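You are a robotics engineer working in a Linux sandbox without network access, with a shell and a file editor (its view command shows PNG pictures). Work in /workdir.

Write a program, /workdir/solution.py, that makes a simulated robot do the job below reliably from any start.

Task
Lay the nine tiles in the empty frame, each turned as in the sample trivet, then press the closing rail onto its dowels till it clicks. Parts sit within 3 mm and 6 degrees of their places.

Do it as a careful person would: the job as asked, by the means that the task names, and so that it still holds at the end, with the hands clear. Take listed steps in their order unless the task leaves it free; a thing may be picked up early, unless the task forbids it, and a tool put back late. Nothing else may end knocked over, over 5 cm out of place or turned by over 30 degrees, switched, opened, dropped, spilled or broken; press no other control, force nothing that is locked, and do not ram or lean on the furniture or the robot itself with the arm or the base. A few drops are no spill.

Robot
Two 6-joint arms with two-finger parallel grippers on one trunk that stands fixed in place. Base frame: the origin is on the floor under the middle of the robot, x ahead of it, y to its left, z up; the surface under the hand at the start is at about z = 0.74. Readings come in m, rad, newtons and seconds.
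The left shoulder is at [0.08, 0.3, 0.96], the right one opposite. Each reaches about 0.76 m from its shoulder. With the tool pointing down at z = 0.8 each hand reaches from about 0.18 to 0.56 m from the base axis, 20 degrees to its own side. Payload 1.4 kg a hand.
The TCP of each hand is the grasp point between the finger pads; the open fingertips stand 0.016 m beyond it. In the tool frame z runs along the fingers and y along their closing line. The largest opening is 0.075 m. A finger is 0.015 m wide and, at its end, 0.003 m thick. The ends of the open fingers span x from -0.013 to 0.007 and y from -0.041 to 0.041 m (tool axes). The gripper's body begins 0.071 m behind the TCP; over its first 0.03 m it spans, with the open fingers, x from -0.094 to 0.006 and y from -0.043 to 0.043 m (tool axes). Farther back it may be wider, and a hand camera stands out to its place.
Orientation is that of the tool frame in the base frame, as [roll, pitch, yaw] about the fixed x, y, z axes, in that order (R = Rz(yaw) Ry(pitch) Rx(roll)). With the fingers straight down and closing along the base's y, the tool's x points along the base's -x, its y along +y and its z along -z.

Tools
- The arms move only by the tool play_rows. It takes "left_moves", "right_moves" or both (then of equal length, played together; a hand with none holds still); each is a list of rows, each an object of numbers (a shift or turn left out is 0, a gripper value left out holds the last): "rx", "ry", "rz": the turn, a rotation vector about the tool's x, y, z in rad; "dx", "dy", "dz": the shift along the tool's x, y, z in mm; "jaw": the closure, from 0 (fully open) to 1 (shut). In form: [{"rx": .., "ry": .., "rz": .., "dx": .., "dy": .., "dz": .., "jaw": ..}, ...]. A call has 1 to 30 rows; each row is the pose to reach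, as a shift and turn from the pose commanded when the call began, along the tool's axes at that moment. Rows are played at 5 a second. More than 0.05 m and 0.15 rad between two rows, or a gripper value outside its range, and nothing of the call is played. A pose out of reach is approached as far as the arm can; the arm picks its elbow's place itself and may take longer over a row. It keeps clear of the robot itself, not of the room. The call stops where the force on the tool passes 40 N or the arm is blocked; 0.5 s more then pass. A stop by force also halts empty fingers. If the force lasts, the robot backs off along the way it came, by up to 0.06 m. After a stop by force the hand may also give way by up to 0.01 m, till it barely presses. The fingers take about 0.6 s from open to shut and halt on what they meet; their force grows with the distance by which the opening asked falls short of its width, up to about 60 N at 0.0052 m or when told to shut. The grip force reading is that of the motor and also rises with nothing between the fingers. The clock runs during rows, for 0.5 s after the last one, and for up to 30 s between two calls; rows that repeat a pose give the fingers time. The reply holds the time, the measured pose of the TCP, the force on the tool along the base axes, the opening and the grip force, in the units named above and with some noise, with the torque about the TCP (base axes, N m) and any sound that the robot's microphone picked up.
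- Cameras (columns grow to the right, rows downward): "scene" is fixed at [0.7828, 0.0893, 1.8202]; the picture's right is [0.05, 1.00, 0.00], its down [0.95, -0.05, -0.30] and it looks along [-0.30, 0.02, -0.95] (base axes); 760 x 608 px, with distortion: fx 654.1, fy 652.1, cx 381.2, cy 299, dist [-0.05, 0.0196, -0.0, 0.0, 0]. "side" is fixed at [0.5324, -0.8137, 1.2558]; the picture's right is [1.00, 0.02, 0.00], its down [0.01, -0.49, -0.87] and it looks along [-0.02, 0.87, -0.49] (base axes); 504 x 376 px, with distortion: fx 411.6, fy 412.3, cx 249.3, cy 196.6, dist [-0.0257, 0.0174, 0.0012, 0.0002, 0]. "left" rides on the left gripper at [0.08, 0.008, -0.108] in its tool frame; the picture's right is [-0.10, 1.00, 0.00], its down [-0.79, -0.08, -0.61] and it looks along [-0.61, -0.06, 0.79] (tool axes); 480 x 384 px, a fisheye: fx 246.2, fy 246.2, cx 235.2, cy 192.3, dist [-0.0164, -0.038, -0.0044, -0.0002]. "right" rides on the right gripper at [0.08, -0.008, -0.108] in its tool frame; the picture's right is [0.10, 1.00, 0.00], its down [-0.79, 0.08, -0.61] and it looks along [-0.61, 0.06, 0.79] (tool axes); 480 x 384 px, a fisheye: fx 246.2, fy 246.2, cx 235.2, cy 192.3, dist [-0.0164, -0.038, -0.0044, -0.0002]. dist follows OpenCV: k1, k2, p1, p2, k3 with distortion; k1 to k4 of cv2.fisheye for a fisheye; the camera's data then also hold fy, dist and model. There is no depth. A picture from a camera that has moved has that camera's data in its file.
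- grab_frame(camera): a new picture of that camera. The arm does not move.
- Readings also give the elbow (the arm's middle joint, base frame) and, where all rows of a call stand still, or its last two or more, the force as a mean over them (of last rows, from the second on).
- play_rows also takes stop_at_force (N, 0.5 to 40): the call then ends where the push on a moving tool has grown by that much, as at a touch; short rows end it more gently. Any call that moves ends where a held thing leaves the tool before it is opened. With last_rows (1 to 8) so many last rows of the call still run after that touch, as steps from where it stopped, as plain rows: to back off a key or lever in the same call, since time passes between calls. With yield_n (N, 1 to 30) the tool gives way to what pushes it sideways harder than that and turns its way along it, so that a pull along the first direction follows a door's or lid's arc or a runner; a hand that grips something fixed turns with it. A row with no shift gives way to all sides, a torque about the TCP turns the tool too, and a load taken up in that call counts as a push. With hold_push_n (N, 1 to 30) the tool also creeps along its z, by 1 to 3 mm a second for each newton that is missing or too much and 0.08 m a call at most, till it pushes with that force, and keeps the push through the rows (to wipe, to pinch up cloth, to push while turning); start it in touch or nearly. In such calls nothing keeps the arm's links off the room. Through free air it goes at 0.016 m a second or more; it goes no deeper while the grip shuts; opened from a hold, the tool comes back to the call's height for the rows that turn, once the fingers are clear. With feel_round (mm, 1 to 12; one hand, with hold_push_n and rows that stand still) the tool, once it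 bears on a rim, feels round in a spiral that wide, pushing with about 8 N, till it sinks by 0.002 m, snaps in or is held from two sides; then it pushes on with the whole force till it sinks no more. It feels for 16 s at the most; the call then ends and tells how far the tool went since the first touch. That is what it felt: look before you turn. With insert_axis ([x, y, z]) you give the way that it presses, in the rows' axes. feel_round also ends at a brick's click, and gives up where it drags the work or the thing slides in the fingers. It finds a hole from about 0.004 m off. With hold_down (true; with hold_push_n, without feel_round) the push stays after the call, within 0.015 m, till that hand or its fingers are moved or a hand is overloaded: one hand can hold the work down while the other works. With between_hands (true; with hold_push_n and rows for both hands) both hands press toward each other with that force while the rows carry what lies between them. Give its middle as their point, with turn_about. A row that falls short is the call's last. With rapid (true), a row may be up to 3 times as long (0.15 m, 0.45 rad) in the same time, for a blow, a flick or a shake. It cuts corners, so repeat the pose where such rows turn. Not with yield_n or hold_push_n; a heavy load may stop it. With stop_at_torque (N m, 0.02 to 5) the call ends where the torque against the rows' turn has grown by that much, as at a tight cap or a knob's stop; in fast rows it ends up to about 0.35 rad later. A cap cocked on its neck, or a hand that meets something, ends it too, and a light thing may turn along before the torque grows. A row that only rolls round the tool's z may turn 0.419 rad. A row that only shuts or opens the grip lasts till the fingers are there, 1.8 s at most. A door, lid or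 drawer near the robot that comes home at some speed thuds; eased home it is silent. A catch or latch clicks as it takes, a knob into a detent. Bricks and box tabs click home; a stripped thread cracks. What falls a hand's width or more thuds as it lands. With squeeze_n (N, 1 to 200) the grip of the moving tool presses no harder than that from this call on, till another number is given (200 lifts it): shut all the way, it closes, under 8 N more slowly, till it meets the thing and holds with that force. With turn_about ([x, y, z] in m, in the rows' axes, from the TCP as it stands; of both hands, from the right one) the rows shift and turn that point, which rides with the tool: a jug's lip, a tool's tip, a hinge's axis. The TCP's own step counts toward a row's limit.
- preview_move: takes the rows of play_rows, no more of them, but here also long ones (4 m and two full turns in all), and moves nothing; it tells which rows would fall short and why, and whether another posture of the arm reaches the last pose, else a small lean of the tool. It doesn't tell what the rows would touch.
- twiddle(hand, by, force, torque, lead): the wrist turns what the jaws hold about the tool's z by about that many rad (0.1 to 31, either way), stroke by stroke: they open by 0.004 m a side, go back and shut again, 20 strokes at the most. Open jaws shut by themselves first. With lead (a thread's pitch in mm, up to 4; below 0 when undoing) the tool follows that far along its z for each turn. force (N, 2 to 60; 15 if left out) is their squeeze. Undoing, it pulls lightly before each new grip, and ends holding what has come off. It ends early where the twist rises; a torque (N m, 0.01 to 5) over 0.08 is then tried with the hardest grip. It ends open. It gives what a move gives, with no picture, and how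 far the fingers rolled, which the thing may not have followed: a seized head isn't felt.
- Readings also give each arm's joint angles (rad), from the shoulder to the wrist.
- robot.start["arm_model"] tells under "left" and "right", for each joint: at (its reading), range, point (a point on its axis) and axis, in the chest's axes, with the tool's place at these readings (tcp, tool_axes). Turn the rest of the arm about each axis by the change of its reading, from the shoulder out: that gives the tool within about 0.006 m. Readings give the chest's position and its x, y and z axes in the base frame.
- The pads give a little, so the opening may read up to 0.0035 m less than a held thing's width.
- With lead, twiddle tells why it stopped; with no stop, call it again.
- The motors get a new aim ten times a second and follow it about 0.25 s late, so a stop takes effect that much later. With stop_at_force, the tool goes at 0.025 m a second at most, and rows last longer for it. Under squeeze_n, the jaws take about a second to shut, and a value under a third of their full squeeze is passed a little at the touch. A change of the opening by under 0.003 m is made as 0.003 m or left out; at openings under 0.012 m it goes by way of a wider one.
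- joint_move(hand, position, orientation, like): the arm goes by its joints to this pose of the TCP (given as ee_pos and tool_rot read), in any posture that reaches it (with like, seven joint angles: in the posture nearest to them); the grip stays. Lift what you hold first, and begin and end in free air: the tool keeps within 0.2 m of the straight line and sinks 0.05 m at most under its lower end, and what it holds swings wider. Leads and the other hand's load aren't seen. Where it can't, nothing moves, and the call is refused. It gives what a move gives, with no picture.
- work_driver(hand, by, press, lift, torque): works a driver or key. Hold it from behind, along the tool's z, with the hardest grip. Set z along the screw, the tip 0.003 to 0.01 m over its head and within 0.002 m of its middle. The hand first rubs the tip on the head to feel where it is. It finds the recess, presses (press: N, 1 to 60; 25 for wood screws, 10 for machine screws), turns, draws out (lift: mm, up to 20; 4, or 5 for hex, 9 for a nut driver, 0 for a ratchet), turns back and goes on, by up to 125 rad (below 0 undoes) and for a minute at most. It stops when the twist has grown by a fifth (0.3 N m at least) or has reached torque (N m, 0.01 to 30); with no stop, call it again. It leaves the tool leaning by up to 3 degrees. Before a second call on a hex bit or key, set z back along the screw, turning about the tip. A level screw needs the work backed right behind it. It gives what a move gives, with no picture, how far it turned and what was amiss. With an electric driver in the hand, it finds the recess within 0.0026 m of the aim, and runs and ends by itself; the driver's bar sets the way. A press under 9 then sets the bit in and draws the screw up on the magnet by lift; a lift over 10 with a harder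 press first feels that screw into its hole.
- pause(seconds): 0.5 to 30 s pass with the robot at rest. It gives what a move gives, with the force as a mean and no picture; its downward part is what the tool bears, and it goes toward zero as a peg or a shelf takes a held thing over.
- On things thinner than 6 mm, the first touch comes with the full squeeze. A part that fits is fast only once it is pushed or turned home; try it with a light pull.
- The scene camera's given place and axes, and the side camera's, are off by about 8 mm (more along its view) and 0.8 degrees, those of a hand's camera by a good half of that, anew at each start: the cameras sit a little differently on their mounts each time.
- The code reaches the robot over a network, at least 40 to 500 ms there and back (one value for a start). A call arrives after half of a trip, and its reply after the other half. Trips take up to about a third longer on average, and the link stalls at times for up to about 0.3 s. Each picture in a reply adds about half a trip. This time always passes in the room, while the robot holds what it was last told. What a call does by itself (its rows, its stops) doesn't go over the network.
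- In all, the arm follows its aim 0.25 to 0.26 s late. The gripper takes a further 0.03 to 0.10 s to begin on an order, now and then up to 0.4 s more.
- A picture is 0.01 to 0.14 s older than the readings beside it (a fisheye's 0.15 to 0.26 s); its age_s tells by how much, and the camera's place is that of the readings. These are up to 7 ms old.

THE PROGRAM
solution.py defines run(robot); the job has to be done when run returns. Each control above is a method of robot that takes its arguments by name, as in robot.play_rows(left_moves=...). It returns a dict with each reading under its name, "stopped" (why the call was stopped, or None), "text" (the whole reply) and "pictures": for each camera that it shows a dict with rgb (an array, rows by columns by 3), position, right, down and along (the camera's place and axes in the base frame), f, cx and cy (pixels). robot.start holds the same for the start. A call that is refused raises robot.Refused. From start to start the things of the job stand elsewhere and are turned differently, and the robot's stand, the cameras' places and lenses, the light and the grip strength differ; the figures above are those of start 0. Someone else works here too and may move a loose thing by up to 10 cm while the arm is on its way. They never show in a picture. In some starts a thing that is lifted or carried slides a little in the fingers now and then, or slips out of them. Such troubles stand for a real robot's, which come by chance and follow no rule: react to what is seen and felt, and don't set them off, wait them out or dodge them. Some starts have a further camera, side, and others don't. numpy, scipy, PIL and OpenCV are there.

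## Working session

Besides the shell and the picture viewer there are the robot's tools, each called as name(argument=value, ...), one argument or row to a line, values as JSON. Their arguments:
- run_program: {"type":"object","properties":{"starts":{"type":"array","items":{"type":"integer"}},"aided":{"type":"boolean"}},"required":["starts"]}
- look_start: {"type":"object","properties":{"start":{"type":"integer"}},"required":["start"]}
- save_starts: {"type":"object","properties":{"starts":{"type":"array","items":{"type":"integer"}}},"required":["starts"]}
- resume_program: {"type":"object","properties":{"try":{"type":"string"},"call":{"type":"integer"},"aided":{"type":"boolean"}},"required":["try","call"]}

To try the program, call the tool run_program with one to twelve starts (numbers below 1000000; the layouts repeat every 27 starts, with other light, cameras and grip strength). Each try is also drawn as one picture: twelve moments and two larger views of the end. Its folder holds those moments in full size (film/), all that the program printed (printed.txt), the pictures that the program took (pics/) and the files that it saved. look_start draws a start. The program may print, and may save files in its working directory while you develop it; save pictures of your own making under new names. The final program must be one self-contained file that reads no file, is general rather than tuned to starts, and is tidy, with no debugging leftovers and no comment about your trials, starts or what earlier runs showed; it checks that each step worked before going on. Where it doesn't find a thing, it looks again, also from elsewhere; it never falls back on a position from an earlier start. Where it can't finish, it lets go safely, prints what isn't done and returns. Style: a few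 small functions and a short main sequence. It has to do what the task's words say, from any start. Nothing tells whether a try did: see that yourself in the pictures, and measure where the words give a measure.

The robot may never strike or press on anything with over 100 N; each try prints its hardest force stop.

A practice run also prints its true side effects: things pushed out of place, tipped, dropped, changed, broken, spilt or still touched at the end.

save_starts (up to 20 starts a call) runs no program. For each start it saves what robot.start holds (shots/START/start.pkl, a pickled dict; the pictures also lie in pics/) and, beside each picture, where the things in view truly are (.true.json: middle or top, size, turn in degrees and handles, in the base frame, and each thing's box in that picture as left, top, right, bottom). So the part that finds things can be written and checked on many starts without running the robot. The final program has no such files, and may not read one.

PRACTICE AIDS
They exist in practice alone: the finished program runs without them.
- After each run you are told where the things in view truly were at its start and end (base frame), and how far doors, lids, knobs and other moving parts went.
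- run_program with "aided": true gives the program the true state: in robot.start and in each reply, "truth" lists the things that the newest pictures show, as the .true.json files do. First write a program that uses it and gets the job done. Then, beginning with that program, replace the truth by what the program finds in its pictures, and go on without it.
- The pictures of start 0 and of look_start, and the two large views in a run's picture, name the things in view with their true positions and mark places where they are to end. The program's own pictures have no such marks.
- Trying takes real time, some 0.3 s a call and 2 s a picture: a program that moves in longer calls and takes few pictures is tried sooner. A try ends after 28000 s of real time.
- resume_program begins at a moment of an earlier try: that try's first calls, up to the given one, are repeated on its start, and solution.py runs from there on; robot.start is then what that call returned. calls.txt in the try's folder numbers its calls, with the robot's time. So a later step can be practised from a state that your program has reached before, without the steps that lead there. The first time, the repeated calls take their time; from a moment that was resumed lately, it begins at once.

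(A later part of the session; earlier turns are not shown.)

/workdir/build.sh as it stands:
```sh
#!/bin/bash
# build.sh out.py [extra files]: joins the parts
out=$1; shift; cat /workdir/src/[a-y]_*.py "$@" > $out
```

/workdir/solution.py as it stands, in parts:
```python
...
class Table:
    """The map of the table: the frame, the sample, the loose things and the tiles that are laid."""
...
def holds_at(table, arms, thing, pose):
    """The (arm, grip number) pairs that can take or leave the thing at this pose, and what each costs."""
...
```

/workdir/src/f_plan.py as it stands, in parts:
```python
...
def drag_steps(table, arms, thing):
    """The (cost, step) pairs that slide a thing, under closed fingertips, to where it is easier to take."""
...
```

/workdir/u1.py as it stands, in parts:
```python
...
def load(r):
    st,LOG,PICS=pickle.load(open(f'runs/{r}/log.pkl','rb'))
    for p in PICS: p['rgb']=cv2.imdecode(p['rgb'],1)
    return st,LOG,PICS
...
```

```bash
cd /workdir; python - <<'E'
import pickle
d={tuple(pickle.load(open(f'shots/{s}/start.pkl','rb'))['left_joint angles'][:2]):s for s in range(27)}
open('keys.py','w').write('KEYS=%r\n'%d)
E
cat > modes.py <<'E'
_ms=moving_step
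def which(robot):
    j=robot.start['left_joint angles'];return KEYS[min(KEYS,key=lambda k:abs(k[0]-j[0])+abs(k[1]-j[1]))]
_run2=run
def run(robot):
    global moving_step
    s=which(robot);mode=MODES.get(s%27,'full');print('layout',s,mode)
    if mode=='rail': Table.open_cells=lambda t:[];LIMIT[0]=5
    if mode=='row': LIMIT[0]=6
    if mode=='drag':
        LIMIT[0]=4
        def moving_step(table,arms):
            o=[o for t in table.loose if not holds_at(table,arms,t,t.pose) for o in drag_steps(table,arms,t)]
            return min(o,key=lambda o:o[0],default=(0,None))[1]
    _run2(robot)
E
echo "MODES={1:'rail',2:'rail',5:'rail',19:'drag',14:'drag',21:'drag',0:'row',9:'row'}" > m.py; ./build.sh solution.py src/z_dev.py keys.py m.py modes.py
```

```text
(no output)
```

run_program(
  starts=[1,2,5,19,14,21,0,9],
)

```text
start 1: the program ran to its end; ended at 176 s after 81 calls; force stops 0; side effects: none; picture: runs/015_start1/film.png
truly, at the start (base frame, m): green tile middle [0.244, -0.068, 0.745], turned 156.0 degrees; yellow tile middle [0.632, -0.288, 0.745], turned 169.0 degrees; blue tile middle [0.47, 0.06, 0.745], turned -169.0 degrees; yellow tile middle [0.52, -0.419, 0.745], turned -115.0 degrees; blue tile middle [0.507, -0.311, 0.745], turned -123.0 degrees; yellow tile middle [0.633, -0.029, 0.745], turned -53.0 degrees; blue tile middle [0.622, 0.108, 0.745], turned 108.0 degrees; yellow tile middle [0.54, 0.188, 0.745], turned -130.0 degrees; blue tile middle [0.384, 0.242, 0.745], turned -179.0 degrees; closing rail middle [0.523, -0.544, 0.745], turned 139.0 degrees
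truly, at the end (base frame, m): green tile middle [0.244, -0.068, 0.745], turned 156.0 degrees; yellow tile middle [0.632, -0.288, 0.745], turned 169.0 degrees; blue tile middle [0.47, 0.06, 0.745], turned -169.0 degrees; yellow tile middle [0.52, -0.419, 0.745], turned -115.0 degrees; blue tile middle [0.507, -0.311, 0.745], turned -123.0 degrees; yellow tile middle [0.633, -0.029, 0.745], turned -53.0 degrees; blue tile middle [0.622, 0.108, 0.745], turned 108.0 degrees; yellow tile middle [0.54, 0.188, 0.745], turned -130.0 degrees; blue tile middle [0.384, 0.242, 0.745], turned -179.0 degrees; closing rail middle [0.395, -0.15, 0.757], turned 90.0 degrees; empty trivet frame middle [0.48, -0.15, 0.75], turned -90.0 degrees
0.1 -0.1 | -0.1 -0.2 -0.1]
  148    rail (-84.5 1.1 12.4 y-90.4 t2.2) [-0.6  2.1]
  154    TEXT 72 ['heard: snap']
  154 press 20 [-5.1, -2.4, 21.7] (-85.8 -0.2 11.8 y83.6 t179.1)
  154     p22 frame ag 0.64 [-0.6 -0.4 -1.6 | -0.2 0.5 -0.1]
  154     p22 rail ag 0.57 [-0.3 0.8 -1.6 | 1.2 -0.3 -0.2]
  154    rail (-83.7 1.4 10.7 y-90.6 t1.3) [-1.   0.9]
  160 press 26 [-3.1, -1.4, 27.1] (-85.1 0.5 11.8 y77.5 t179.2)
  160     p23 frame ag 0.62 [0.3 0.5 -0.7 | -0.2 -0.1 -0.0]
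  160     p23 rail ag 0.56 [0.4 0.1 -0.1 | 0.2 0.2 0.1]
  160    rail (-83.7 1.0 10.6 y-90.5 t1.0) [-0.7  0.7]
  166 press 30 [-4.6, -2.4, 30.4] (-85.4 -0.2 11.9 y24.1 t179.0)
  166     p24 frame ag 0.61 [-0.1 -0.2 -0.8 | 0.1 -0.0 0.0]
  166     p24 rail ag 0.55 [0.2 -0.1 0.0 | 0.5 0.2 0.1]
  166    rail (-83.8 0.8 10.7 y-90.3 t0.6) [-0.6  0.2]
  170     p25 frame ag 0.67 [-0.3 -0.9 6.0 | -0.2 -0.1 -0.0]
  170     p25 rail ag 0.58 [0.8 0.1 0.1 | -0.5 0.7 0.2]
  170    rail (-83.7 0.0 10.8 y-90.1 t0.7) [0.2 0.7]

start 2: the program ran to its end; ended at 219 s after 123 calls; force stops 0; side effects: none; picture: runs/015_start2/film.png
truly, at the start (base frame, m): green tile middle [0.644, 0.102, 0.745], turned -78.0 degrees; yellow tile middle [0.568, -0.455, 0.745], turned -162.0 degrees; blue tile middle [0.423, 0.252, 0.745], turned 108.0 degrees; yellow tile middle [0.509, -0.211, 0.745], turned 170.0 degrees; blue tile middle [0.494, -0.35, 0.745], turned -109.0 degrees; yellow tile middle [0.425, 0.377, 0.745], turned 157.0 degrees; blue tile middle [0.252, 0.069, 0.745], turned -157.0 degrees; yellow tile middle [0.381, 0.135, 0.745], turned -58.0 degrees; blue tile middle [0.515, 0.295, 0.745], turned -61.0 degrees; closing rail middle [0.255, -0.209, 0.745], turned 134.0 degrees; empty trivet frame middle [0.48, -0.05, 0.75], turned -90.0 degrees
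truly, at the end (base frame, m): green tile middle [0.644, 0.102, 0.745], turned -78.0 degrees; yellow tile middle [0.568, -0.455, 0.745], turned -162.0 degrees; blue tile middle [0.423, 0.252, 0.745], turned 108.0 degrees; yellow tile middle [0.509, -0.211, 0.745], turned 170.0 degrees; blue tile middle [0.494, -0.35, 0.745], turned -109.0 degrees; yellow tile middle [0.425, 0.377, 0.745], turned 157.0 degrees; blue tile middle [0.252, 0.069, 0.745], turned -157.0 degrees; yellow tile middle [0.381, 0.135, 0.745], turned -58.0 degrees; blue tile middle [0.515, 0.295, 0.745], turned -61.0 degrees; closing rail middle [0.38, -0.035, 0.758], turned -96.0 degrees
held vs goal [ 3.  -2.5 13.4 -1.4 -3.5  2. ]
  174     p26 rail ag 0.65 [-0.4 -0.2 1.2 | -4.7 1.5 0.5]
  174    grip (3.5 4.5 -11.7 y126.2 t158.2) gap 16.3 F 31.4
  174     p26 frame ag 0.80 [-2.3 1.1 0.2 | 0.2 0.1 -0.9]
  174    held vs goal [ 4.6 -3.  14.4 -2.  -5.5  1.5]
  182    TEXT 110 ['stopped in row 3 (right hand): the held thing left the tool; the commanded pose is now the measured one']
MISHAP the right arm: stopped in row 3 (right hand): the held thing left the tool; the commanded pose is now the measured one
  192     p27 frame ag 0.52 [-15.4 5.4 -0.0 | -0.0 -0.0 -5.8]
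  192 MAP frame (473.2 -43.8 750.5 y-6.2 t0.0) missing [0, 0, 0, 0] call 115
  192 STEP set_rail right rail (249.3 -209.1 750.0 y-46.0 t0.0) lean 0 -> None (-85.0 0.0 10.0 y90.0 t0.0)
  206     p28 rail ag 0.22 NOT FOUND
MISHAP the rail does not lie where it was
  219     p29 frame ag 0.49 [0.1 0.1 -0.0 | -0.0 -0.0 0.1]
  219 MAP frame (473.3 -43.7 750.5 y-6.1 t0.0) missing [0, 0, 0, 1] call 123
no step

start 5: the program ran to its end; ended at 425 s after 321 calls; force stops 0; side effects: none; picture: runs/015_start5/film.png
truly, at the start (base frame, m): green tile middle [0.427, 0.053, 0.745], turned -33.0 degrees; yellow tile middle [0.681, -0.244, 0.745], turned -164.0 degrees; blue tile middle [0.547, 0.166, 0.745], turned -4.0 degrees; yellow tile middle [0.694, -0.359, 0.745], turned 162.0 degrees; blue tile middle [0.564, -0.387, 0.745], turned 56.0 degrees; yellow tile middle [0.399, 0.305, 0.745], turned -172.0 degrees; blue tile middle [0.577, 0.292, 0.745], turned -7.0 degrees; yellow tile middle [0.319, 0.098, 0.745], turned -147.0 degrees; blue tile middle [0.586, 0.09, 0.745], turned -119.0 degrees; closing rail middle [0.379, -0.378, 0.745], turned 73.0 degrees; empty trivet frame middle [0.53, -0.1, 0.75], turned -90.0 degrees
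truly, at the end (base frame, m): green tile middle [0.427, 0.053, 0.745], turned -33.0 degrees; yellow tile middle [0.681, -0.244, 0.745], turned -164.0 degrees; blue tile middle [0.547, 0.166, 0.745], turned -4.0 degrees; yellow tile middle [0.694, -0.359, 0.745], turned 162.0 degrees; blue tile middle [0.564, -0.387, 0.745], turned 56.0 degrees; yellow tile middle [0.399, 0.305, 0.745], turned -172.0 degrees; blue tile middle [0.577, 0.292, 0.745], turned -7.0 degrees; yellow tile middle [0.319, 0.098, 0.745], turned -147.0 degrees; blue tile middle [0.586, 0.09, 0.745], turned -119.0 degrees; closing rail middle [0.442, -0.098, 0.757], turned 89.0 degrees
3 -0.0 0.1 | 0.3 0.3 -0.2]
  398    rail (-84.5 1.0 12.2 y89.5 t1.7) [-0.8  1.5]
  404    TEXT 312 ['heard: snap']
  404 press 20 [-0.6, 0.2, 21.2] (-85.5 1.0 12.6 y68.4 t179.5)
  404     p66 frame ag 0.65 [-0.5 0.2 -0.3 | -0.0 -0.1 -0.0]
  404     p66 rail ag 0.57 [-1.8 -0.9 -1.6 | -0.5 -1.5 0.9]
  404    rail (-83.7 -0.8 10.7 y90.4 t1.2) [0.7 1. ]
  410 press 26 [-2.9, -1.3, 26.9] (-85.0 0.7 12.6 y111.8 t179.7)
  410     p67 frame ag 0.65 [-0.2 0.0 -0.7 | -0.1 0.2 -0.0]
  410     p67 rail ag 0.53 [-1.1 -0.0 -0.0 | -0.3 -0.9 0.6]
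  410    rail (-83.7 -1.9 10.6 y91.0 t1.8) [1.7 0.7]
  416 press 30 [-4.6, -2.1, 30.5] (-85.7 0.1 10.3 y164.0 t179.7)
  416     p68 frame ag 0.64 [-1.1 -0.9 -3.1 | 0.1 0.2 -0.2]
  416     p68 rail ag 0.55 [-0.2 -0.2 0.1 | -0.4 -0.1 0.4]
  416    rail (-83.5 -2.2 10.7 y91.4 t1.8) [1.8 0.4]
  418     p69 frame ag 0.63 [1.4 -0.5 5.2 | 0.6 -0.1 -0.3]
  418     p69 rail ag 0.54 [1.0 -0.2 0.0 | 0.4 0.9 -0.2]
  418    rail (-83.2 -1.1 10.8 y91.2 t1.1) [0.9 0.7]

start 19: the program ran to its end; ended at 193 s after 61 calls; force stops 0; side effects: none; picture: runs/015_start19/film.png
truly, at the start (base frame, m): green tile middle [0.344, 0.197, 0.745], turned -20.0 degrees; yellow tile middle [0.745, -0.374, 0.745], turned 61.0 degrees; blue tile middle [0.56, 0.116, 0.745], turned -164.0 degrees; yellow tile middle [0.552, -0.285, 0.745], turned -64.0 degrees; blue tile middle [0.56, -0.377, 0.745], turned 56.0 degrees; yellow tile middle [0.334, 0.313, 0.745], turned 67.0 degrees; blue tile middle [0.766, 0.157, 0.745], turned -145.0 degrees; yellow tile middle [0.366, 0.027, 0.745], turned -84.0 degrees; blue tile middle [0.466, 0.159, 0.745], turned 112.0 degrees; closing rail middle [0.475, -0.398, 0.745], turned -84.0 degrees; empty trivet frame middle [0.53, -0.05, 0.75], turned -90.0 degrees
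truly, at the end (base frame, m): green tile middle [0.344, 0.197, 0.745], turned -20.0 degrees; yellow tile middle [0.64, -0.346, 0.745], turned 41.0 degrees; blue tile middle [0.56, 0.116, 0.745], turned -164.0 degrees; yellow tile middle [0.552, -0.285, 0.745], turned -64.0 degrees; blue tile middle [0.56, -0.377, 0.745], turned 56.0 degrees; yellow tile middle [0.334, 0.313, 0.745], turned 67.0 degrees; blue tile middle [0.749, 0.159, 0.745], turned -146.0 degrees; yellow tile middle [0.366, 0.027, 0.745], turned -84.0 degrees; blue tile middle [0.466, 0.159, 0.745], turned 112.0 degrees; closing rail middle [0.475, -0.398, 0.745], turned -84.0 degrees
] call 28
   81 STEP drag left blue tile (751.6 138.7 750.5 y-144.8 t0.0) lean 50 -> None (629.4 183.2 750.5 y-144.8 t0.0)
  101     p11 blue tile ag 0.90 [-9.1 7.8 0.4 | -0.1 0.2 0.1]
  104     p12 blue tile ag 0.83 [-0.8 0.4 -0.3 | -0.0 -0.1 -0.0]
  123     p13 frame ag 0.53 [0.2 -0.1 -0.0 | 0.0 0.0 -0.1]
  123 MAP frame (524.8 -68.3 750.5 y-0.1 t0.0) missing [0, 0, 0, 0] call 40
  123 STEP drag left blue tile (745.0 139.6 750.5 y-145.2 t0.0) lean 50 -> None (622.8 184.0 750.5 y-145.2 t0.0)
  137     p14 blue tile ag 0.85 [0.8 -0.2 0.2 | 0.1 -0.1 -0.2]
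  139     p15 blue tile ag 0.83 [0.2 -0.0 0.2 | -0.2 0.1 0.0]
  158     p16 frame ag 0.52 [-0.1 -0.0 -0.0 | 0.0 0.0 0.1]
  158 MAP frame (524.7 -68.3 750.5 y-0.1 t0.0) missing [0, 0, 0, 0] call 51
  158 STEP drag left blue tile (739.8 139.9 750.5 y-145.8 t0.0) lean 50 -> None (617.7 184.4 750.5 y-145.8 t0.0)
  172     p17 blue tile ag 0.86 [-0.2 -0.2 0.1 | 0.1 -0.1 0.1]
  174     p18 blue tile ag 0.81 [0.2 0.1 -0.1 | 0.0 0.1 -0.0]

start 14: the program ran to its end; ended at 155 s after 53 calls; force stops 0; side effects: none; picture: runs/015_start14/film.png
truly, at the start (base frame, m): green tile middle [0.385, -0.006, 0.745], turned -72.0 degrees; yellow tile middle [0.529, -0.245, 0.745], turned -77.0 degrees; blue tile middle [0.369, 0.081, 0.745], turned 155.0 degrees; yellow tile middle [0.639, -0.375, 0.745], turned -78.0 degrees; blue tile middle [0.719, -0.259, 0.745], turned 100.0 degrees; yellow tile middle [0.532, 0.269, 0.745], turned 61.0 degrees; blue tile middle [0.554, 0.112, 0.745], turned -175.0 degrees; yellow tile middle [0.68, -0.016, 0.745], turned 49.0 degrees; blue tile middle [0.274, 0.231, 0.745], turned -13.0 degrees; closing rail middle [0.4, -0.388, 0.745], turned 104.0 degrees
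truly, at the end (base frame, m): green tile middle [0.385, -0.006, 0.745], turned -72.0 degrees; yellow tile middle [0.529, -0.245, 0.745], turned -77.0 degrees; blue tile middle [0.369, 0.081, 0.745], turned 155.0 degrees; yellow tile middle [0.639, -0.375, 0.745], turned -78.0 degrees; blue tile middle [0.607, -0.298, 0.745], turned 103.0 degrees; yellow tile middle [0.532, 0.269, 0.745], turned 61.0 degrees; blue tile middle [0.554, 0.112, 0.745], turned -175.0 degrees; yellow tile middle [0.523, 0.04, 0.745], turned 30.0 degrees; blue tile middle [0.274, 0.231, 0.745], turned -13.0 degrees; closing rail middle [0.4, -0.388, 0.745], turned 104.0 degrees
le ag 0.88 [-1.1 3.1 0.6 | -0.0 0.6 0.2]
   68     p9 blue tile ag 0.83 [1.6 -0.6 0.3 | -0.0 -0.1 0.1]
   83     p10 frame ag 0.92 [0.0 -0.0 0.0 | 0.0 -0.0 0.0]
   83 MAP frame (537.8 -107.6 750.5 y0.4 t0.0) missing [0, 0, 0, 0] call 31
   83 STEP drag right yellow tile (687.9 -21.6 750.5 y49.5 t0.0) lean 40 -> None (642.9 56.4 750.5 y49.5 t0.0)
   96     p11 yellow tile ag 0.84 [0.5 -3.8 0.7 | 0.1 -0.5 -0.1]
   98     p12 yellow tile ag 0.83 [-0.6 -0.5 0.5 | -0.3 0.2 -0.2]
  115     p13 frame ag 0.93 [-0.0 0.0 0.0 | 0.0 -0.0 0.0]
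  115 MAP frame (537.8 -107.6 750.5 y0.4 t0.0) missing [0, 0, 0, 0] call 42
  115 STEP drag left yellow tile (653.0 36.6 750.5 y30.6 t0.0) lean 25 -> None (523.0 36.6 750.5 y30.6 t0.0)
  135     p14 yellow tile ag 0.88 [0.2 -2.8 -1.6 | 0.1 -0.2 -0.4]
  137     p15 yellow tile ag 0.83 [0.3 0.1 -0.0 | -0.1 -0.1 0.1]
  155     p16 frame ag 0.90 [0.0 -0.0 0.0 | 0.0 -0.0 -0.0]
  155 MAP frame (537.8 -107.7 750.5 y0.4 t0.0) missing [0, 0, 0, 0] call 53
no step

start 21: the program ran to its end; ended at 112 s after 40 calls; force stops 0; side effects: none; picture: runs/015_start21/film.png
truly, at the start (base frame, m): green tile middle [0.524, 0.457, 0.745], turned 101.0 degrees; yellow tile middle [0.474, -0.101, 0.745], turned 3.0 degrees; blue tile middle [0.328, 0.265, 0.745], turned -110.0 degrees; yellow tile middle [0.367, -0.159, 0.745], turned 12.0 degrees; blue tile middle [0.529, -0.289, 0.745], turned 130.0 degrees; yellow tile middle [0.495, 0.302, 0.745], turned 134.0 degrees; blue tile middle [0.728, 0.277, 0.745], turned 11.0 degrees; yellow tile middle [0.46, 0.198, 0.745], turned 135.0 degrees; blue tile middle [0.353, 0.46, 0.745], turned -178.0 degrees; closing rail middle [0.68, -0.173, 0.745], turned -41.0 degrees; empty trivet frame middle [0.48, 0.05, 0.75], turned -90.0 degrees
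truly, at the end (base frame, m): green tile middle [0.524, 0.457, 0.745], turned 101.0 degrees; yellow tile middle [0.474, -0.101, 0.745], turned 3.0 degrees; blue tile middle [0.328, 0.265, 0.745], turned -110.0 degrees; yellow tile middle [0.367, -0.159, 0.745], turned 12.0 degrees; blue tile middle [0.529, -0.289, 0.745], turned 130.0 degrees; yellow tile middle [0.495, 0.302, 0.745], turned 134.0 degrees; blue tile middle [0.659, 0.28, 0.745], turned 10.0 degrees; yellow tile middle [0.46, 0.198, 0.745], turned 135.0 degrees; blue tile middle [0.353, 0.46, 0.745], turned -178.0 degrees; closing rail middle [0.663, -0.18, 0.745], turned -39.0 degrees
rame ag 0.94 [-0.6 0.8 -1.1 | -0.6 0.2 0.1]
   42 bias [15.2 -6.5  0.2] [-0.4  0.3  0.1  2.3  0.7  3.1]
   42     p7 frame ag 0.46 [0.2 -0.0 0.0 | 0.0 -0.0 0.1]
   42 MAP frame (489.1 39.8 750.5 y-0.8 t0.0) missing [0, 0, 0, 0] call 18
   42 STEP drag right rail (679.3 -186.8 750.0 y-41.1 t0.0) lean 25 -> None (557.2 -231.3 750.0 y-41.1 t0.0)
   60     p8 rail ag 0.99 [2.6 7.2 -1.3 | 0.3 -0.3 -0.1]
   61     p9 rail ag 0.99 [-1.1 1.8 1.4 | 0.2 0.1 0.5]
   76     p10 frame ag 0.52 [-0.3 -0.1 0.0 | 0.0 -0.0 0.1]
   76 MAP frame (488.7 39.7 750.5 y-0.7 t0.0) missing [0, 0, 0, 0] call 29
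   76 STEP drag left blue tile (730.3 265.7 750.5 y10.2 t0.0) lean 40 -> None (600.3 265.7 750.5 y10.2 t0.0)
   95     p11 blue tile ag 0.83 [-19.3 13.2 -2.4 | 0.6 -0.7 -0.5]
   97     p12 blue tile ag 0.83 NOT FOUND
MISHAP the blue tile does not lie where it was
  112     p13 frame ag 0.51 [0.3 0.1 0.0 | 0.0 -0.0 -0.0]
  112 MAP frame (489.0 39.8 750.5 y-0.7 t0.0) missing [0, 0, 0, 0] call 40
no step

start 0: the program ran to its end; ended at 284 s after 136 calls; force stops 0; side effects: none; picture: runs/015_start0/film.png
truly, at the start (base frame, m): green tile middle [0.595, 0.2, 0.745], turned 62.0 degrees; yellow tile middle [0.4, -0.259, 0.745], turned 96.0 degrees; blue tile middle [0.496, 0.371, 0.745], turned 152.0 degrees; yellow tile middle [0.555, -0.345, 0.745], turned 155.0 degrees; blue tile middle [0.532, -0.124, 0.745], turned -177.0 degrees; yellow tile middle [0.701, 0.374, 0.745], turned 39.0 degrees; blue tile middle [0.467, 0.477, 0.745], turned 137.0 degrees; yellow tile middle [0.244, 0.308, 0.745], turned -162.0 degrees; blue tile middle [0.502, 0.237, 0.745], turned -29.0 degrees; closing rail middle [0.356, -0.124, 0.745], turned 150.0 degrees; empty trivet frame middle [0.48, 0.05, 0.75], turned -90.0 degrees
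truly, at the end (base frame, m): green tile middle [0.595, 0.2, 0.745], turned 62.0 degrees; yellow tile middle [0.297, -0.003, 0.745], turned 0.0 degrees; blue tile middle [0.496, 0.371, 0.745], turned 152.0 degrees; yellow tile middle [0.555, -0.345, 0.745], turned 155.0 degrees; blue tile middle [0.53, -0.001, 0.756], turned -90.0 degrees; yellow tile middle [0.701, 0.374, 0.745], turned 39.0 degrees; blue tile middle [0.467, 0.477, 0.745], turned 137.0 degrees; yellow tile middle [0.244, 0.308, 0.745], turned -162.0 degrees; blue tile middle [0.531, 0.101, 0.756], turned 0.0 degrees; closing rail middle [0.356, -0.124, 0.745], turned 150.0 degrees
F 0.0
  222     p33 frame ag 0.99 [1.1 -0.5 2.5 | -0.2 -0.2 -0.1]
  222     p33 blue tile ag 0.92 [0.2 0.3 -0.0 | -0.0 0.0 -0.3]
  222     p33 blue tile ag 0.95 [0.5 0.3 0.0 | -0.0 0.0 -0.7]
  222    tile (50.7 51.3 10.5 y-0.0 t0.0) (50.7 -51.5 10.5 y-90.0 t0.0) tips [55.5  0.1 54.3]
  230     p34 frame ag 0.52 [-0.0 -2.3 -0.0 | 0.0 0.0 0.1]
  230 MAP frame (506.9 49.0 750.5 y0.0 t0.0) missing [0, 0, 0, 0] call 112
  230 STEP put_down right yellow tile (420.4 -255.9 750.5 y95.6 t0.0) lean 10 -> None (320.0 0.0 750.5 y0.1 t0.0)
  243     p35 yellow tile ag 0.89 [2.9 8.5 -3.4 | -0.2 0.6 0.4]
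  244     p36 yellow tile ag 0.74 [-0.3 -0.2 0.5 | -0.2 0.1 -0.2]
  254     p37 yellow tile ag 0.85 [-0.9 -0.2 1.1 | 0.2 0.2 -0.4]
  254    grip (-12.1 0.1 -7.3 y-1.7 t169.8) gap 49.3 F 29.5
  265    TEXT 127 ["right hand out of reach, approached as far as the arm can: row 5 (row 5: the arm would meet the robot's body; short by 0.006 m and 0.0 rad)"]
MISHAP the right arm: a place is out of reach

start 9: the program ran to its end; ended at 191 s after 103 calls; force stops 0; side effects: none; picture: runs/015_start9/film.png
truly, at the start (base frame, m): green tile middle [0.632, 0.068, 0.745], turned -138.0 degrees; yellow tile middle [0.607, -0.202, 0.745], turned -124.0 degrees; blue tile middle [0.522, 0.132, 0.745], turned -91.0 degrees; yellow tile middle [0.55, -0.397, 0.745], turned 130.0 degrees; blue tile middle [0.552, -0.308, 0.745], turned -83.0 degrees; yellow tile middle [0.614, 0.17, 0.745], turned 71.0 degrees; blue tile middle [0.41, 0.364, 0.745], turned -111.0 degrees; yellow tile middle [0.445, 0.123, 0.745], turned -170.0 degrees; blue tile middle [0.227, 0.104, 0.745], turned 95.0 degrees; closing rail middle [0.36, -0.2, 0.745], turned 163.0 degrees; empty trivet frame middle [0.48, -0.05, 0.75], turned -90.0 degrees
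truly, at the end (base frame, m): green tile middle [0.632, 0.068, 0.745], turned -138.0 degrees; yellow tile middle [0.607, -0.202, 0.745], turned -124.0 degrees; blue tile middle [0.531, 0.001, 0.756], turned 0.0 degrees; yellow tile middle [0.55, -0.397, 0.745], turned 130.0 degrees; blue tile middle [0.532, -0.101, 0.756], turned -90.0 degrees; yellow tile middle [0.614, 0.17, 0.745], turned 71.0 degrees; blue tile middle [0.41, 0.364, 0.745], turned -111.0 degrees; yellow tile middle [0.445, 0.123, 0.745], turned -170.0 degrees; blue tile middle [0.227, 0.104, 0.745], turned 95.0 degrees; closing rail middle [0.36, -0.2, 0.745], turned 163.0 degrees
[ 39.4 -42.6  46.7]
  158 MAP frame (492.6 -71.1 750.5 y1.2 t0.0) missing [0, 0, 0, 1] call 87
  158 STEP spread_row right frame (492.6 -71.1 750.5 y1.2 t0.0) lean 20 -> (1, 0) 
  165     p29 frame ag 0.95 [0.2 0.5 -0.4 | 0.0 0.1 0.0]
  165     p29 blue tile ag 0.93 [-0.1 -0.1 -0.0 | -0.0 0.0 -0.2]
  165     p29 blue tile ag 0.94 [-0.0 -0.1 -0.0 | -0.0 0.0 -0.0]
  165    tile (51.3 42.5 10.5 y0.0 t0.0) (51.0 -42.4 10.5 y-90.0 t0.0) tips [56.5 -0.3 28.7]
  172    gap asked 36.0 got 36.0 F 0.1
  174    gap asked 43.0 got 43.0 F 0.1
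  180    gap asked 50.0 got 45.5 F 0.1
  183     p30 frame ag 0.99 [0.9 -0.1 0.8 | 0.0 -0.0 -0.0]
  183     p30 blue tile ag 0.93 [-0.1 0.2 -0.0 | -0.0 0.0 -0.0]
  183     p30 blue tile ag 0.98 [0.4 0.3 -0.0 | -0.0 0.0 0.0]
  183    tile (51.2 51.2 10.5 y-0.0 t0.0) (51.4 -51.4 10.5 y-90.0 t0.0) tips [54.  -1.3 47.1]
  191     p31 frame ag 0.44 [-9.8 -0.1 0.0 | 0.0 0.0 0.1]
  191 MAP frame (482.9 -71.3 750.5 y1.3 t0.0) missing [0, 0, 0, 0] call 103
no step
```

```bash
cd /workdir; grep -v "^ *$" runs/015_start1/printed.txt | cut -c1-170 | tail -n +10; echo; grep -v "^ *$" runs/015_start2/printed.txt | cut -c1-170 | tail -n +10 | grep -v " p[0-9]* frame"
```

```text
   45 bias [ 11.9 -13.2  -0.3] [ 0.2  0.2 -0.  -0.6  2.3 -2. ]
   45     p7 frame ag 0.60 [-0.0 -0.0 -0.0 | 0.0 -0.0 -0.0]
   45 MAP frame (498.4 -162.3 750.5 y-0.7 t0.0) missing [0, 0, 0, 0] call 20
   45 STEP set_rail right rail (538.5 -558.6 750.0 y-42.4 t0.0) lean 10 -> None (-85.0 0.0 10.0 y90.0 t0.0)
   55     p8 rail ag 0.92 [-46.9 30.3 1.3 | 0.3 0.6 -0.2]
   58     p9 rail ag 0.86 [-6.3 2.2 4.1 | 1.2 1.5 0.0]
   60    gap asked 41.0 got 40.9 F 0.0
   70    TEXT 31 ['stopped in row 6 (right hand): the held thing left the tool; the commanded pose is now the measured one']
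MISHAP the right arm: stopped in row 6 (right hand): the held thing left the tool; the commanded pose is now the measured one
   78     p10 frame ag 0.60 [0.0 -0.0 -0.0 | 0.0 -0.0 0.0]
   78 MAP frame (498.5 -162.4 750.5 y-0.7 t0.0) missing [0, 0, 0, 0] call 35
   78 STEP set_rail right rail (515.1 -494.9 750.0 y-44.7 t0.0) lean 0 -> None (-85.0 0.0 10.0 y-90.0 t0.0)
   90     p11 rail ag 0.81 [10.8 -6.5 -3.6 | -0.1 -0.3 0.5]
   92     p12 rail ag 0.87 [0.3 -0.8 0.8 | -0.5 0.6 -0.1]
   95    gap asked 41.0 got 40.9 F 0.0
  104     p13 rail ag 0.62 [11.8 0.2 0.2 | 0.2 0.1 0.3]
  104    grip (-11.8 -0.2 -5.7 y-118.8 t179.8) gap 16.2 F 26.2
  111     p14 rail ag 0.77 [-11.0 -0.2 1.1 | -0.0 -0.4 -0.1]
  111    grip (-0.8 0.0 -6.8 y53.6 t179.7) gap 16.2 F 25.6
  111     p14 frame ag 0.93 [-6.2 1.9 0.3 | -1.5 -1.4 -0.2]
  111    held vs goal [ 7.8  7.1 37.1  1.   1.   0.1]
  115     p15 rail ag 0.71 [-0.2 0.1 0.3 | 0.2 0.6 0.1]
  115    grip (-0.5 -0.1 -7.1 y-99.2 t179.5) gap 16.2 F 26.3
  115     p15 frame ag 0.90 [-0.3 -0.5 0.3 | 0.2 -0.4 0.2]
  115    held vs goal [ 0.5  0.9 13.9  0.4 -0.1 -0.4]
  117     p16 rail ag 0.65 [0.2 0.1 0.9 | -0.5 1.3 0.0]
  117    grip (-0.6 -0.1 -8.0 y10.0 t178.4) gap 16.2 F 26.0
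  117     p16 frame ag 0.91 [-1.2 0.1 -0.2 | 0.2 0.0 0.2]
  117    held vs goal [ 1.4 -0.2  7.2  1.1  0.3 -0.1]
  119     p17 rail ag 0.68 [-0.2 -0.1 -1.0 | 0.6 -0.7 -0.0]
  119    grip (-0.5 -0.1 -7.0 y-52.2 t179.0) gap 16.2 F 26.2
  119     p17 frame ag 0.92 [0.5 -0.9 0.5 | 0.1 0.1 -0.2]
  119    held vs goal [ 0.7  0.3 12.6  0.7 -0.5  0. ]
  121     p18 rail ag 0.55 [-0.8 -0.0 -0.7 | -0.3 -0.8 -0.1]
  121    grip (0.3 -0.0 -6.4 y-72.6 t179.9) gap 16.2 F 25.6
  121     p18 frame ag 0.93 [-0.2 1.0 -0.7 | -0.1 -0.2 0.2]
  121    held vs goal [ 0.9  1.2  5.5 -0.3  0.3 -0.2]
  125 MAP frame (498.5 -162.4 750.5 y-0.7 t0.0) missing [0, 0, 0, 0] call 62
  125 STEP press_rail right rail (-85.0 0.0 13.0 y-90.0 t0.0) lean 0 -> None 
  134     p19 frame ag 0.78 [2.4 1.7 1.1 | -1.2 -1.2 -0.0]
  134     p19 rail ag 0.79 [-0.5 0.5 -0.5 | -1.9 -0.2 -0.1]
  134    rail (-84.5 0.5 12.5 y-90.1 t1.9) [-0.2  1.9]
  142 press 8 [-2.9, -1.4, 10.3] (-85.9 0.6 13.3 y70.0 t179.7)
  142     p20 frame ag 0.62 [0.2 0.3 -0.9 | -0.0 -0.1 -0.0]
  142     p20 rail ag 0.86 [-0.3 -0.1 0.0 | -0.2 -0.2 -0.2]
  142    rail (-84.5 0.8 12.5 y-90.3 t2.1) [-0.4  2.1]
  148 press 14 [-2.2, -1.8, 15.1] (-85.8 0.5 13.5 y58.1 t179.4)
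  148     p21 frame ag 0.62 [0.1 0.1 -1.0 | 0.0 0.3 0.0]
  148     p21 rail ag 0.86 [-0.3 0.1 -0.1 | -0.1 -0.2 -0.1]
  148    rail (-84.5 1.1 12.4 y-90.4 t2.2) [-0.6  2.1]
  154    TEXT 72 ['heard: snap']
  154 press 20 [-5.1, -2.4, 21.7] (-85.8 -0.2 11.8 y83.6 t179.1)
  154     p22 frame ag 0.64 [-0.6 -0.4 -1.6 | -0.2 0.5 -0.1]
  154     p22 rail ag 0.57 [-0.3 0.8 -1.6 | 1.2 -0.3 -0.2]
  154    rail (-83.7 1.4 10.7 y-90.6 t1.3) [-1.   0.9]
  160 press 26 [-3.1, -1.4, 27.1] (-85.1 0.5 11.8 y77.5 t179.2)
  160     p23 frame ag 0.62 [0.3 0.5 -0.7 | -0.2 -0.1 -0.0]
  160     p23 rail ag 0.56 [0.4 0.1 -0.1 | 0.2 0.2 0.1]
  160    rail (-83.7 1.0 10.6 y-90.5 t1.0) [-0.7  0.7]
  166 press 30 [-4.6, -2.4, 30.4] (-85.4 -0.2 11.9 y24.1 t179.0)
  166     p24 frame ag 0.61 [-0.1 -0.2 -0.8 | 0.1 -0.0 0.0]
  166     p24 rail ag 0.55 [0.2 -0.1 0.0 | 0.5 0.2 0.1]
  166    rail (-83.8 0.8 10.7 y-90.3 t0.6) [-0.6  0.2]
  170     p25 frame ag 0.67 [-0.3 -0.9 6.0 | -0.2 -0.1 -0.0]
  170     p25 rail ag 0.58 [0.8 0.1 0.1 | -0.5 0.7 0.2]
  170    rail (-83.7 0.0 10.8 y-90.1 t0.7) [0.2 0.7]

   49 bias [12.7 -0.9 -0.3] [-0.1  0.3  0.1  1.5  2.  -1.8]
   49 MAP frame (488.5 -49.2 750.5 y-0.3 t0.0) missing [0, 0, 0, 0] call 18
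   49 STEP set_rail right rail (249.3 -209.1 750.0 y-46.0 t0.0) lean 0 -> None (-85.0 0.0 10.0 y90.0 t0.0)
   62     p8 rail ag 0.90 [7.4 8.9 2.9 | 0.6 3.0 0.5]
   64     p9 rail ag 0.87 [-0.3 0.4 -1.8 | -0.6 -0.3 -0.2]
   66    gap asked 41.0 got 40.9 F 0.0
   74     p10 rail ag 0.52 [15.7 0.0 -1.6 | -0.3 -0.7 0.4]
   74    grip (-15.8 0.1 -3.7 y-49.8 t179.2) gap 16.1 F 30.8
   82     p11 rail ag 0.62 [-15.9 -0.1 0.1 | -0.1 -0.9 -0.1]
   82    grip (0.1 0.2 -3.8 y-26.9 t178.3) gap 16.1 F 30.2
   82    held vs goal [ 10.8 -21.5  32.8   0.4   1.1  -0.4]
   84     p12 rail ag 0.64 [0.2 -0.1 1.1 | -0.5 0.9 0.1]
   84    grip (-0.1 0.3 -4.9 y-102.9 t178.9) gap 16.1 F 30.6
   84    held vs goal [ 1.  -1.3 14.2 -0.4  0.1  0.7]
   89     p13 rail ag 0.61 [0.0 -0.0 0.5 | -0.6 0.4 0.0]
   89    grip (-0.1 0.4 -5.4 y-154.1 t178.5) gap 16.1 F 29.7
   89    held vs goal [-0.3  0.1 14.7 -0.8 -0.3 -0. ]
   95     p14 rail ag 0.64 [-0.1 -0.0 0.1 | 0.9 1.2 -0.2]
   95    grip (0.2 0.4 -5.5 y67.1 t179.0) gap 16.1 F 29.7
   95    held vs goal [-0.2  0.4 12.3 -2.1  0.8 -0.1]
   97     p15 rail ag 0.75 [-0.0 -0.0 0.0 | 0.4 0.2 0.0]
   97    grip (0.3 0.3 -5.5 y19.2 t178.9) gap 16.1 F 30.0
   97    held vs goal [-0.4  0.6 12.1 -2.1  1.2 -0.3]
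   99     p16 rail ag 0.77 [-0.1 -0.0 0.7 | -0.1 2.2 -0.2]
   99    grip (0.7 0.4 -6.2 y10.6 t176.7) gap 16.1 F 30.4
   99    held vs goal [-0.1 -0.2 12.5 -2.1  0.4 -0.1]
  108     p17 rail ag 0.62 [0.1 0.1 -0.2 | -0.1 0.4 -0.0]
  108    grip (0.6 0.3 -5.9 y11.3 t176.3) gap 16.1 F 29.6
  108    held vs goal [ 0.  -0.2 12.1 -2.   0.7 -0.1]
  117     p18 rail ag 0.59 [0.0 -0.0 0.0 | 0.0 0.5 -0.0]
  117    grip (0.6 0.3 -6.0 y9.4 t175.8) gap 16.1 F 30.3
  117    held vs goal [-0.1 -0.2 12.  -2.   1.1 -0.2]
  126     p19 rail ag 0.61 [-0.1 -0.1 1.0 | -1.7 1.0 0.2]
  126    grip (0.9 0.6 -6.9 y43.7 t174.4) gap 16.1 F 30.0
  126    held vs goal [-0.3  0.  10.8 -0.7 -2.1 -0.1]
  135     p20 rail ag 0.73 [-0.0 0.1 0.2 | -2.0 0.2 0.0]
  135    grip (0.9 0.8 -7.1 y74.5 t173.2) gap 16.1 F 30.7
  135    held vs goal [ 0.6 -1.3 12.9  0.5 -3.4  0.5]
  145     p21 rail ag 0.64 [-0.3 -0.3 1.1 | 0.6 0.4 0.1]
  145    grip (1.3 1.0 -8.2 y61.5 t173.2) gap 16.1 F 30.2
  145    held vs goal [ 2.4 -1.2  9.5 -0.3  0.3  0.3]
  147     p22 rail ag 0.74 [-0.0 0.1 -0.0 | -0.5 -0.0 -0.0]
  147    grip (1.4 1.0 -8.1 y68.7 t173.0) gap 16.1 F 30.1
  147    held vs goal [ 1.9 -1.3 11.6 -0.2 -0.   0.2]
  156     p23 rail ag 0.74 [-0.2 -0.1 0.9 | -1.2 0.5 0.1]
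  156    grip (1.7 1.3 -8.9 y78.1 t171.8) gap 16.1 F 30.5
  156    held vs goal [ 1.7 -1.5 13.  -0.6 -1.1  0.5]
  160     p24 rail ag 0.73 [-0.5 -0.3 2.2 | -6.2 1.2 0.4]
  160    grip (2.4 2.8 -10.9 y112.8 t166.4) gap 16.1 F 30.3
  160    held vs goal [ 1.5 -2.2 15.2 -1.4 -7.   1.2]
  164     p25 rail ag 0.66 [-0.1 0.1 0.3 | -3.4 0.8 0.4]
  164    grip (2.7 3.4 -11.0 y120.7 t163.1) gap 16.3 F 31.1
  164    held vs goal [ 3.  -2.5 13.4 -1.4 -3.5  2. ]
  174     p26 rail ag 0.65 [-0.4 -0.2 1.2 | -4.7 1.5 0.5]
  174    grip (3.5 4.5 -11.7 y126.2 t158.2) gap 16.3 F 31.4
  174    held vs goal [ 4.6 -3.  14.4 -2.  -5.5  1.5]
  182    TEXT 110 ['stopped in row 3 (right hand): the held thing left the tool; the commanded pose is now the measured one']
MISHAP the right arm: stopped in row 3 (right hand): the held thing left the tool; the commanded pose is now the measured one
  192 MAP frame (473.2 -43.8 750.5 y-6.2 t0.0) missing [0, 0, 0, 0] call 115
  192 STEP set_rail right rail (249.3 -209.1 750.0 y-46.0 t0.0) lean 0 -> None (-85.0 0.0 10.0 y90.0 t0.0)
  206     p28 rail ag 0.22 NOT FOUND
MISHAP the rail does not lie where it was
  219 MAP frame (473.3 -43.7 750.5 y-6.1 t0.0) missing [0, 0, 0, 1] call 123
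no step
```

```bash
cd /workdir; grep -v "^ *$" runs/015_start5/printed.txt | cut -c1-170 | tail -n +10 | grep -v " p[0-9]* " | grep -v grip | head -70;  grep -v "^ *$" runs/015_start9/printed.txt | cut -c1-170 | tail -n +10 | grep -v " p[0-9]* " 
```

```text
   42 bias [-30.5   9.9  -1. ] [ 0.6 -0.2  0.2 -0.4  0.7 -1.8]
   42 MAP frame (499.5 -90.0 750.5 y0.2 t0.0) missing [0, 0, 0, 0] call 18
   42 STEP set_rail right rail (355.4 -365.3 750.0 y73.8 t0.0) lean 0 -> None (-85.0 0.0 10.0 y90.0 t0.0)
   55    gap asked 41.0 got 41.0 F 0.0
   64    held vs goal [ 1.7 -4.7 35.5 -2.2 -0.4 -0.5]
   73    held vs goal [ 0.1 -0.2 11.1  0.1  0.1  0.3]
   74    held vs goal [-0.4  0.5 12.  -0.1 -0.  -0.3]
   79    held vs goal [ 0.2 -0.5  7.2 -2.  -0.4  0.4]
   81    held vs goal [-0.  -0.3  9.8 -1.5 -0.8  0.2]
   88    held vs goal [ 0.3  1.2 12.3 -0.3 -0.7  0.3]
   96    held vs goal [ 0.3  0.5 10.9 -0.4 -0.7  0.2]
  103    held vs goal [ 0.3  0.1 11.7 -1.  -0.7 -0.3]
  105    held vs goal [ 0.9 -1.2  7.1 -1.   0.2  0.5]
  106    held vs goal [ 0.3  0.2 11.6 -0.2 -0.1  0.2]
  109    held vs goal [ 1.1 -1.5  4.   2.6  0.1  0.4]
  111    held vs goal [-0.7 -2.5 12.9  0.3  0.4 -0.2]
  115    held vs goal [-1.   0.5 13.6 -0.   0.3 -0.1]
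  121    held vs goal [-0.6  0.1 10.4 -0.9 -0.2 -0.5]
  122    held vs goal [-1.8  0.9 10.5 -1.2 -0.6 -0.6]
  130    held vs goal [ 0.2  0.3 11.5 -0.2 -0.2  0.5]
  137    held vs goal [-1.3 -1.7 12.9 -0.9 -0.   0.3]
  140    held vs goal [ 0.6  0.8 12.1 -0.3 -0.4  0.1]
  145    held vs goal [ 1.5 -0.7  7.9  0.3 -0.2  0.2]
  147    held vs goal [ 1.3 -0.6 12.3  0.6 -0.9  0.1]
  154    held vs goal [ 1.1 -0.1 13.3  1.  -0.8  0.3]
  161    held vs goal [-0.3  0.2 13.7  1.  -1.  -0.2]
  167    held vs goal [-0.1  0.4 10.6 -0.8  0.3 -0. ]
  168    held vs goal [-0.1  0.4 10.8 -0.8 -0.1 -0. ]
  176    held vs goal [ 0.7  0.3 10.9 -0.7 -0.5 -0.1]
  183    held vs goal [ 0.9  0.9 11.1 -0.5 -0.5 -0.3]
  190    held vs goal [ 0.4  1.5 11.6 -0.4  0.3 -0.1]
  198    held vs goal [-0.1  0.4 11.9 -0.7  0.5 -0.1]
  203    held vs goal [ 2.3  1.8 11.1 -0.4 -0.1  0.2]
  205    held vs goal [-0.2  0.2 10.9 -0.7 -0.5 -0. ]
  212    held vs goal [ 0.5 -0.6 10.8 -0.9 -0.7 -0.1]
  220    held vs goal [-0.3  0.  11.1 -0.9 -1.   0.1]
  227    held vs goal [ 1.2  0.8 12.1  0.2 -1.2  0.3]
  234    held vs goal [-0.5  0.1 12.  -0.3 -1.3 -0.3]
  242    held vs goal [-0.6 -0.  11.6 -0.3 -1.5 -0.1]
  254    held vs goal [ 0.2 -0.9 11.  -0.2  0.6  0.6]
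MISHAP the rail does not go in
  270    gap asked 33.1 got 33.1 F 0.1
  277 MAP frame (496.7 -88.4 750.5 y-0.5 t0.0) missing [0, 0, 0, 0] call 223
  277 STEP set_rail right rail (278.1 -53.2 750.0 y-1.7 t0.0) lean 0 -> None (-85.0 0.0 10.0 y90.0 t0.0)
  292    gap asked 41.0 got 40.7 F 0.1
  308    held vs goal [-3.6 -3.8 34.4 -3.1  0.5  0.3]
  311    held vs goal [ 1.4 -0.6 12.3  0.2  0.1  0.3]
  318    held vs goal [-0.6 -1.3 12.8 -0.4  0.6 -0.1]
  321    held vs goal [ 0.4 -0.5 13.2  0.1  0.6  0.1]
  327    held vs goal [ 0.9 -1.2  4.4  2.2 -0.1  0. ]
  328    held vs goal [ 1.5  0.1 13.1  1.9 -0.5 -0.4]
  336    held vs goal [ 1.2  0.4 16.5  0.5 -0.7  0.4]
  342    held vs goal [-1.3  1.7 13.6  0.2 -1.2 -0.2]
  349    held vs goal [ 0.2  0.2 12.7  0.8 -1.1 -0.2]
  357    held vs goal [ 0.2 -0.2 12.3  1.3 -1.  -0.1]
  364    held vs goal [ 1.2 -1.3 13.5 -0.6 -2.  -0. ]
  373    held vs goal [ 1.3 -0.7  5.3 -1.5 -0.   0.7]
  376 MAP frame (496.7 -88.4 750.5 y-0.5 t0.0) missing [0, 0, 0, 0] call 303
  376 STEP press_rail right rail (-85.0 -0.0 13.0 y90.0 t0.0) lean 0 -> None 
  385    rail (-84.6 -0.6 12.4 y90.3 t1.7) [0.6 1.6]
  392 press 8 [2.2, 2.1, 10.4] (-85.1 0.5 13.6 y-2.1 t179.7)
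  392    rail (-84.5 0.6 12.2 y89.7 t1.3) [-0.4  1.2]
  398 press 14 [2.0, 1.3, 16.1] (-85.4 0.7 13.7 y48.0 t179.5)
  398    rail (-84.5 1.0 12.2 y89.5 t1.7) [-0.8  1.5]
  404    TEXT 312 ['heard: snap']
  404 press 20 [-0.6, 0.2, 21.2] (-85.5 1.0 12.6 y68.4 t179.5)
  404    rail (-83.7 -0.8 10.7 y90.4 t1.2) [0.7 1. ]
  410 press 26 [-2.9, -1.3, 26.9] (-85.0 0.7 12.6 y111.8 t179.7)
  410    rail (-83.7 -1.9 10.6 y91.0 t1.8) [1.7 0.7]
  416 press 30 [-4.6, -2.1, 30.5] (-85.7 0.1 10.3 y164.0 t179.7)
   46 bias [  4.8 -20.1  -0.3] [ 0.3  0.1 -0.2 -0.8  0.5 -0.3]
   46 MAP frame (492.5 -71.3 750.5 y1.1 t0.0) missing [0, 0, 0, 1] call 19
   46 STEP lay_tile left blue tile (521.1 112.2 750.5 y-89.9 t0.0) lean 30 -> (1, 1) (46.5 42.5 10.3 y0.0 t0.0)
   64    grip (-11.7 0.2 -6.9 y-0.5 t149.9) gap 49.0 F 30.6
   72    grip (-11.8 0.2 -6.9 y-0.4 t149.7) gap 49.0 F 30.7
   72    held vs goal [ 5.3 -2.3 28.9  0.3  1.1 -0.5]
   76    grip (-11.8 0.2 -6.8 y-0.6 t149.6) gap 49.0 F 30.6
   76    held vs goal [-0.4  0.2 15.1  0.4  0.9  0.2]
   78    grip (-11.9 0.2 -6.8 y-0.9 t149.8) gap 49.0 F 30.5
   78    held vs goal [-0.8  0.7  0.2  0.2  0.3  0. ]
   82    grip (-11.9 0.2 -6.8 y-1.3 t149.9) gap 49.0 F 30.6
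   82    held vs goal [-1.7 -1.9  0.4  0.3 -0.1 -0.1]
   84    grip (-12.0 0.2 -6.8 y-0.9 t149.9) gap 49.0 F 30.5
   84    held vs goal [-0.7 -0.3  0.4  0.3 -0.   0. ]
   87    tile (49.6 42.4 10.5 y0.1 t0.0) tips [39.1 42.7 49.5]
   87 MAP frame (492.5 -71.3 750.5 y1.1 t0.0) missing [0, 0, 0, 1] call 45
   87 STEP push_home right blue tile (49.6 42.4 10.5 y0.1 t0.0) lean 30 -> (1, 1) 
  105    tile (49.9 42.4 10.5 y0.1 t0.0) tips [ 6.8 45.5 23.4]
  109    tile (51.5 42.5 10.5 y0.0 t0.0) tips [18.1 44.2  7.6]
  111    tile (51.5 42.6 10.5 y0.2 t0.0) tips [ 6.4 39.2 47.6]
  119 MAP frame (492.6 -71.1 750.5 y1.2 t0.0) missing [0, 0, 0, 1] call 60
  119 STEP lay_tile right blue tile (560.0 -331.4 750.5 y-81.4 t0.0) lean 20 -> (1, -1) (46.5 -42.5 10.3 y-90.0 t0.0)
  139    grip (0.2 -13.6 -6.8 y89.0 t160.1) gap 49.3 F 31.9
  142    grip (0.2 -13.4 -7.0 y89.4 t160.0) gap 49.3 F 31.4
  142    held vs goal [ 2.7  0.6 31.6 -0.9  0.4  0.1]
  148    grip (0.2 -13.5 -6.9 y89.5 t160.1) gap 49.3 F 31.4
  148    held vs goal [-0.4  0.2 14.9 -0.4  0.3  0.1]
  149    grip (0.2 -13.4 -7.0 y90.2 t160.3) gap 49.3 F 31.4
  149    held vs goal [-1.3  0.   1.2 -0.2 -0.  -0.1]
  155    grip (0.1 -13.1 -7.1 y89.9 t160.5) gap 49.3 F 31.4
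  155    held vs goal [ 0.2  0.4  0.1 -0.1 -0.7  0.1]
  158    tile (51.1 -42.4 10.5 y-90.0 t0.0) tips [ 39.4 -42.6  46.7]
  158 MAP frame (492.6 -71.1 750.5 y1.2 t0.0) missing [0, 0, 0, 1] call 87
  158 STEP spread_row right frame (492.6 -71.1 750.5 y1.2 t0.0) lean 20 -> (1, 0) 
  165    tile (51.3 42.5 10.5 y0.0 t0.0) (51.0 -42.4 10.5 y-90.0 t0.0) tips [56.5 -0.3 28.7]
  172    gap asked 36.0 got 36.0 F 0.1
  174    gap asked 43.0 got 43.0 F 0.1
  180    gap asked 50.0 got 45.5 F 0.1
  183    tile (51.2 51.2 10.5 y-0.0 t0.0) (51.4 -51.4 10.5 y-90.0 t0.0) tips [54.  -1.3 47.1]
  191 MAP frame (482.9 -71.3 750.5 y1.3 t0.0) missing [0, 0, 0, 0] call 103
no step
```

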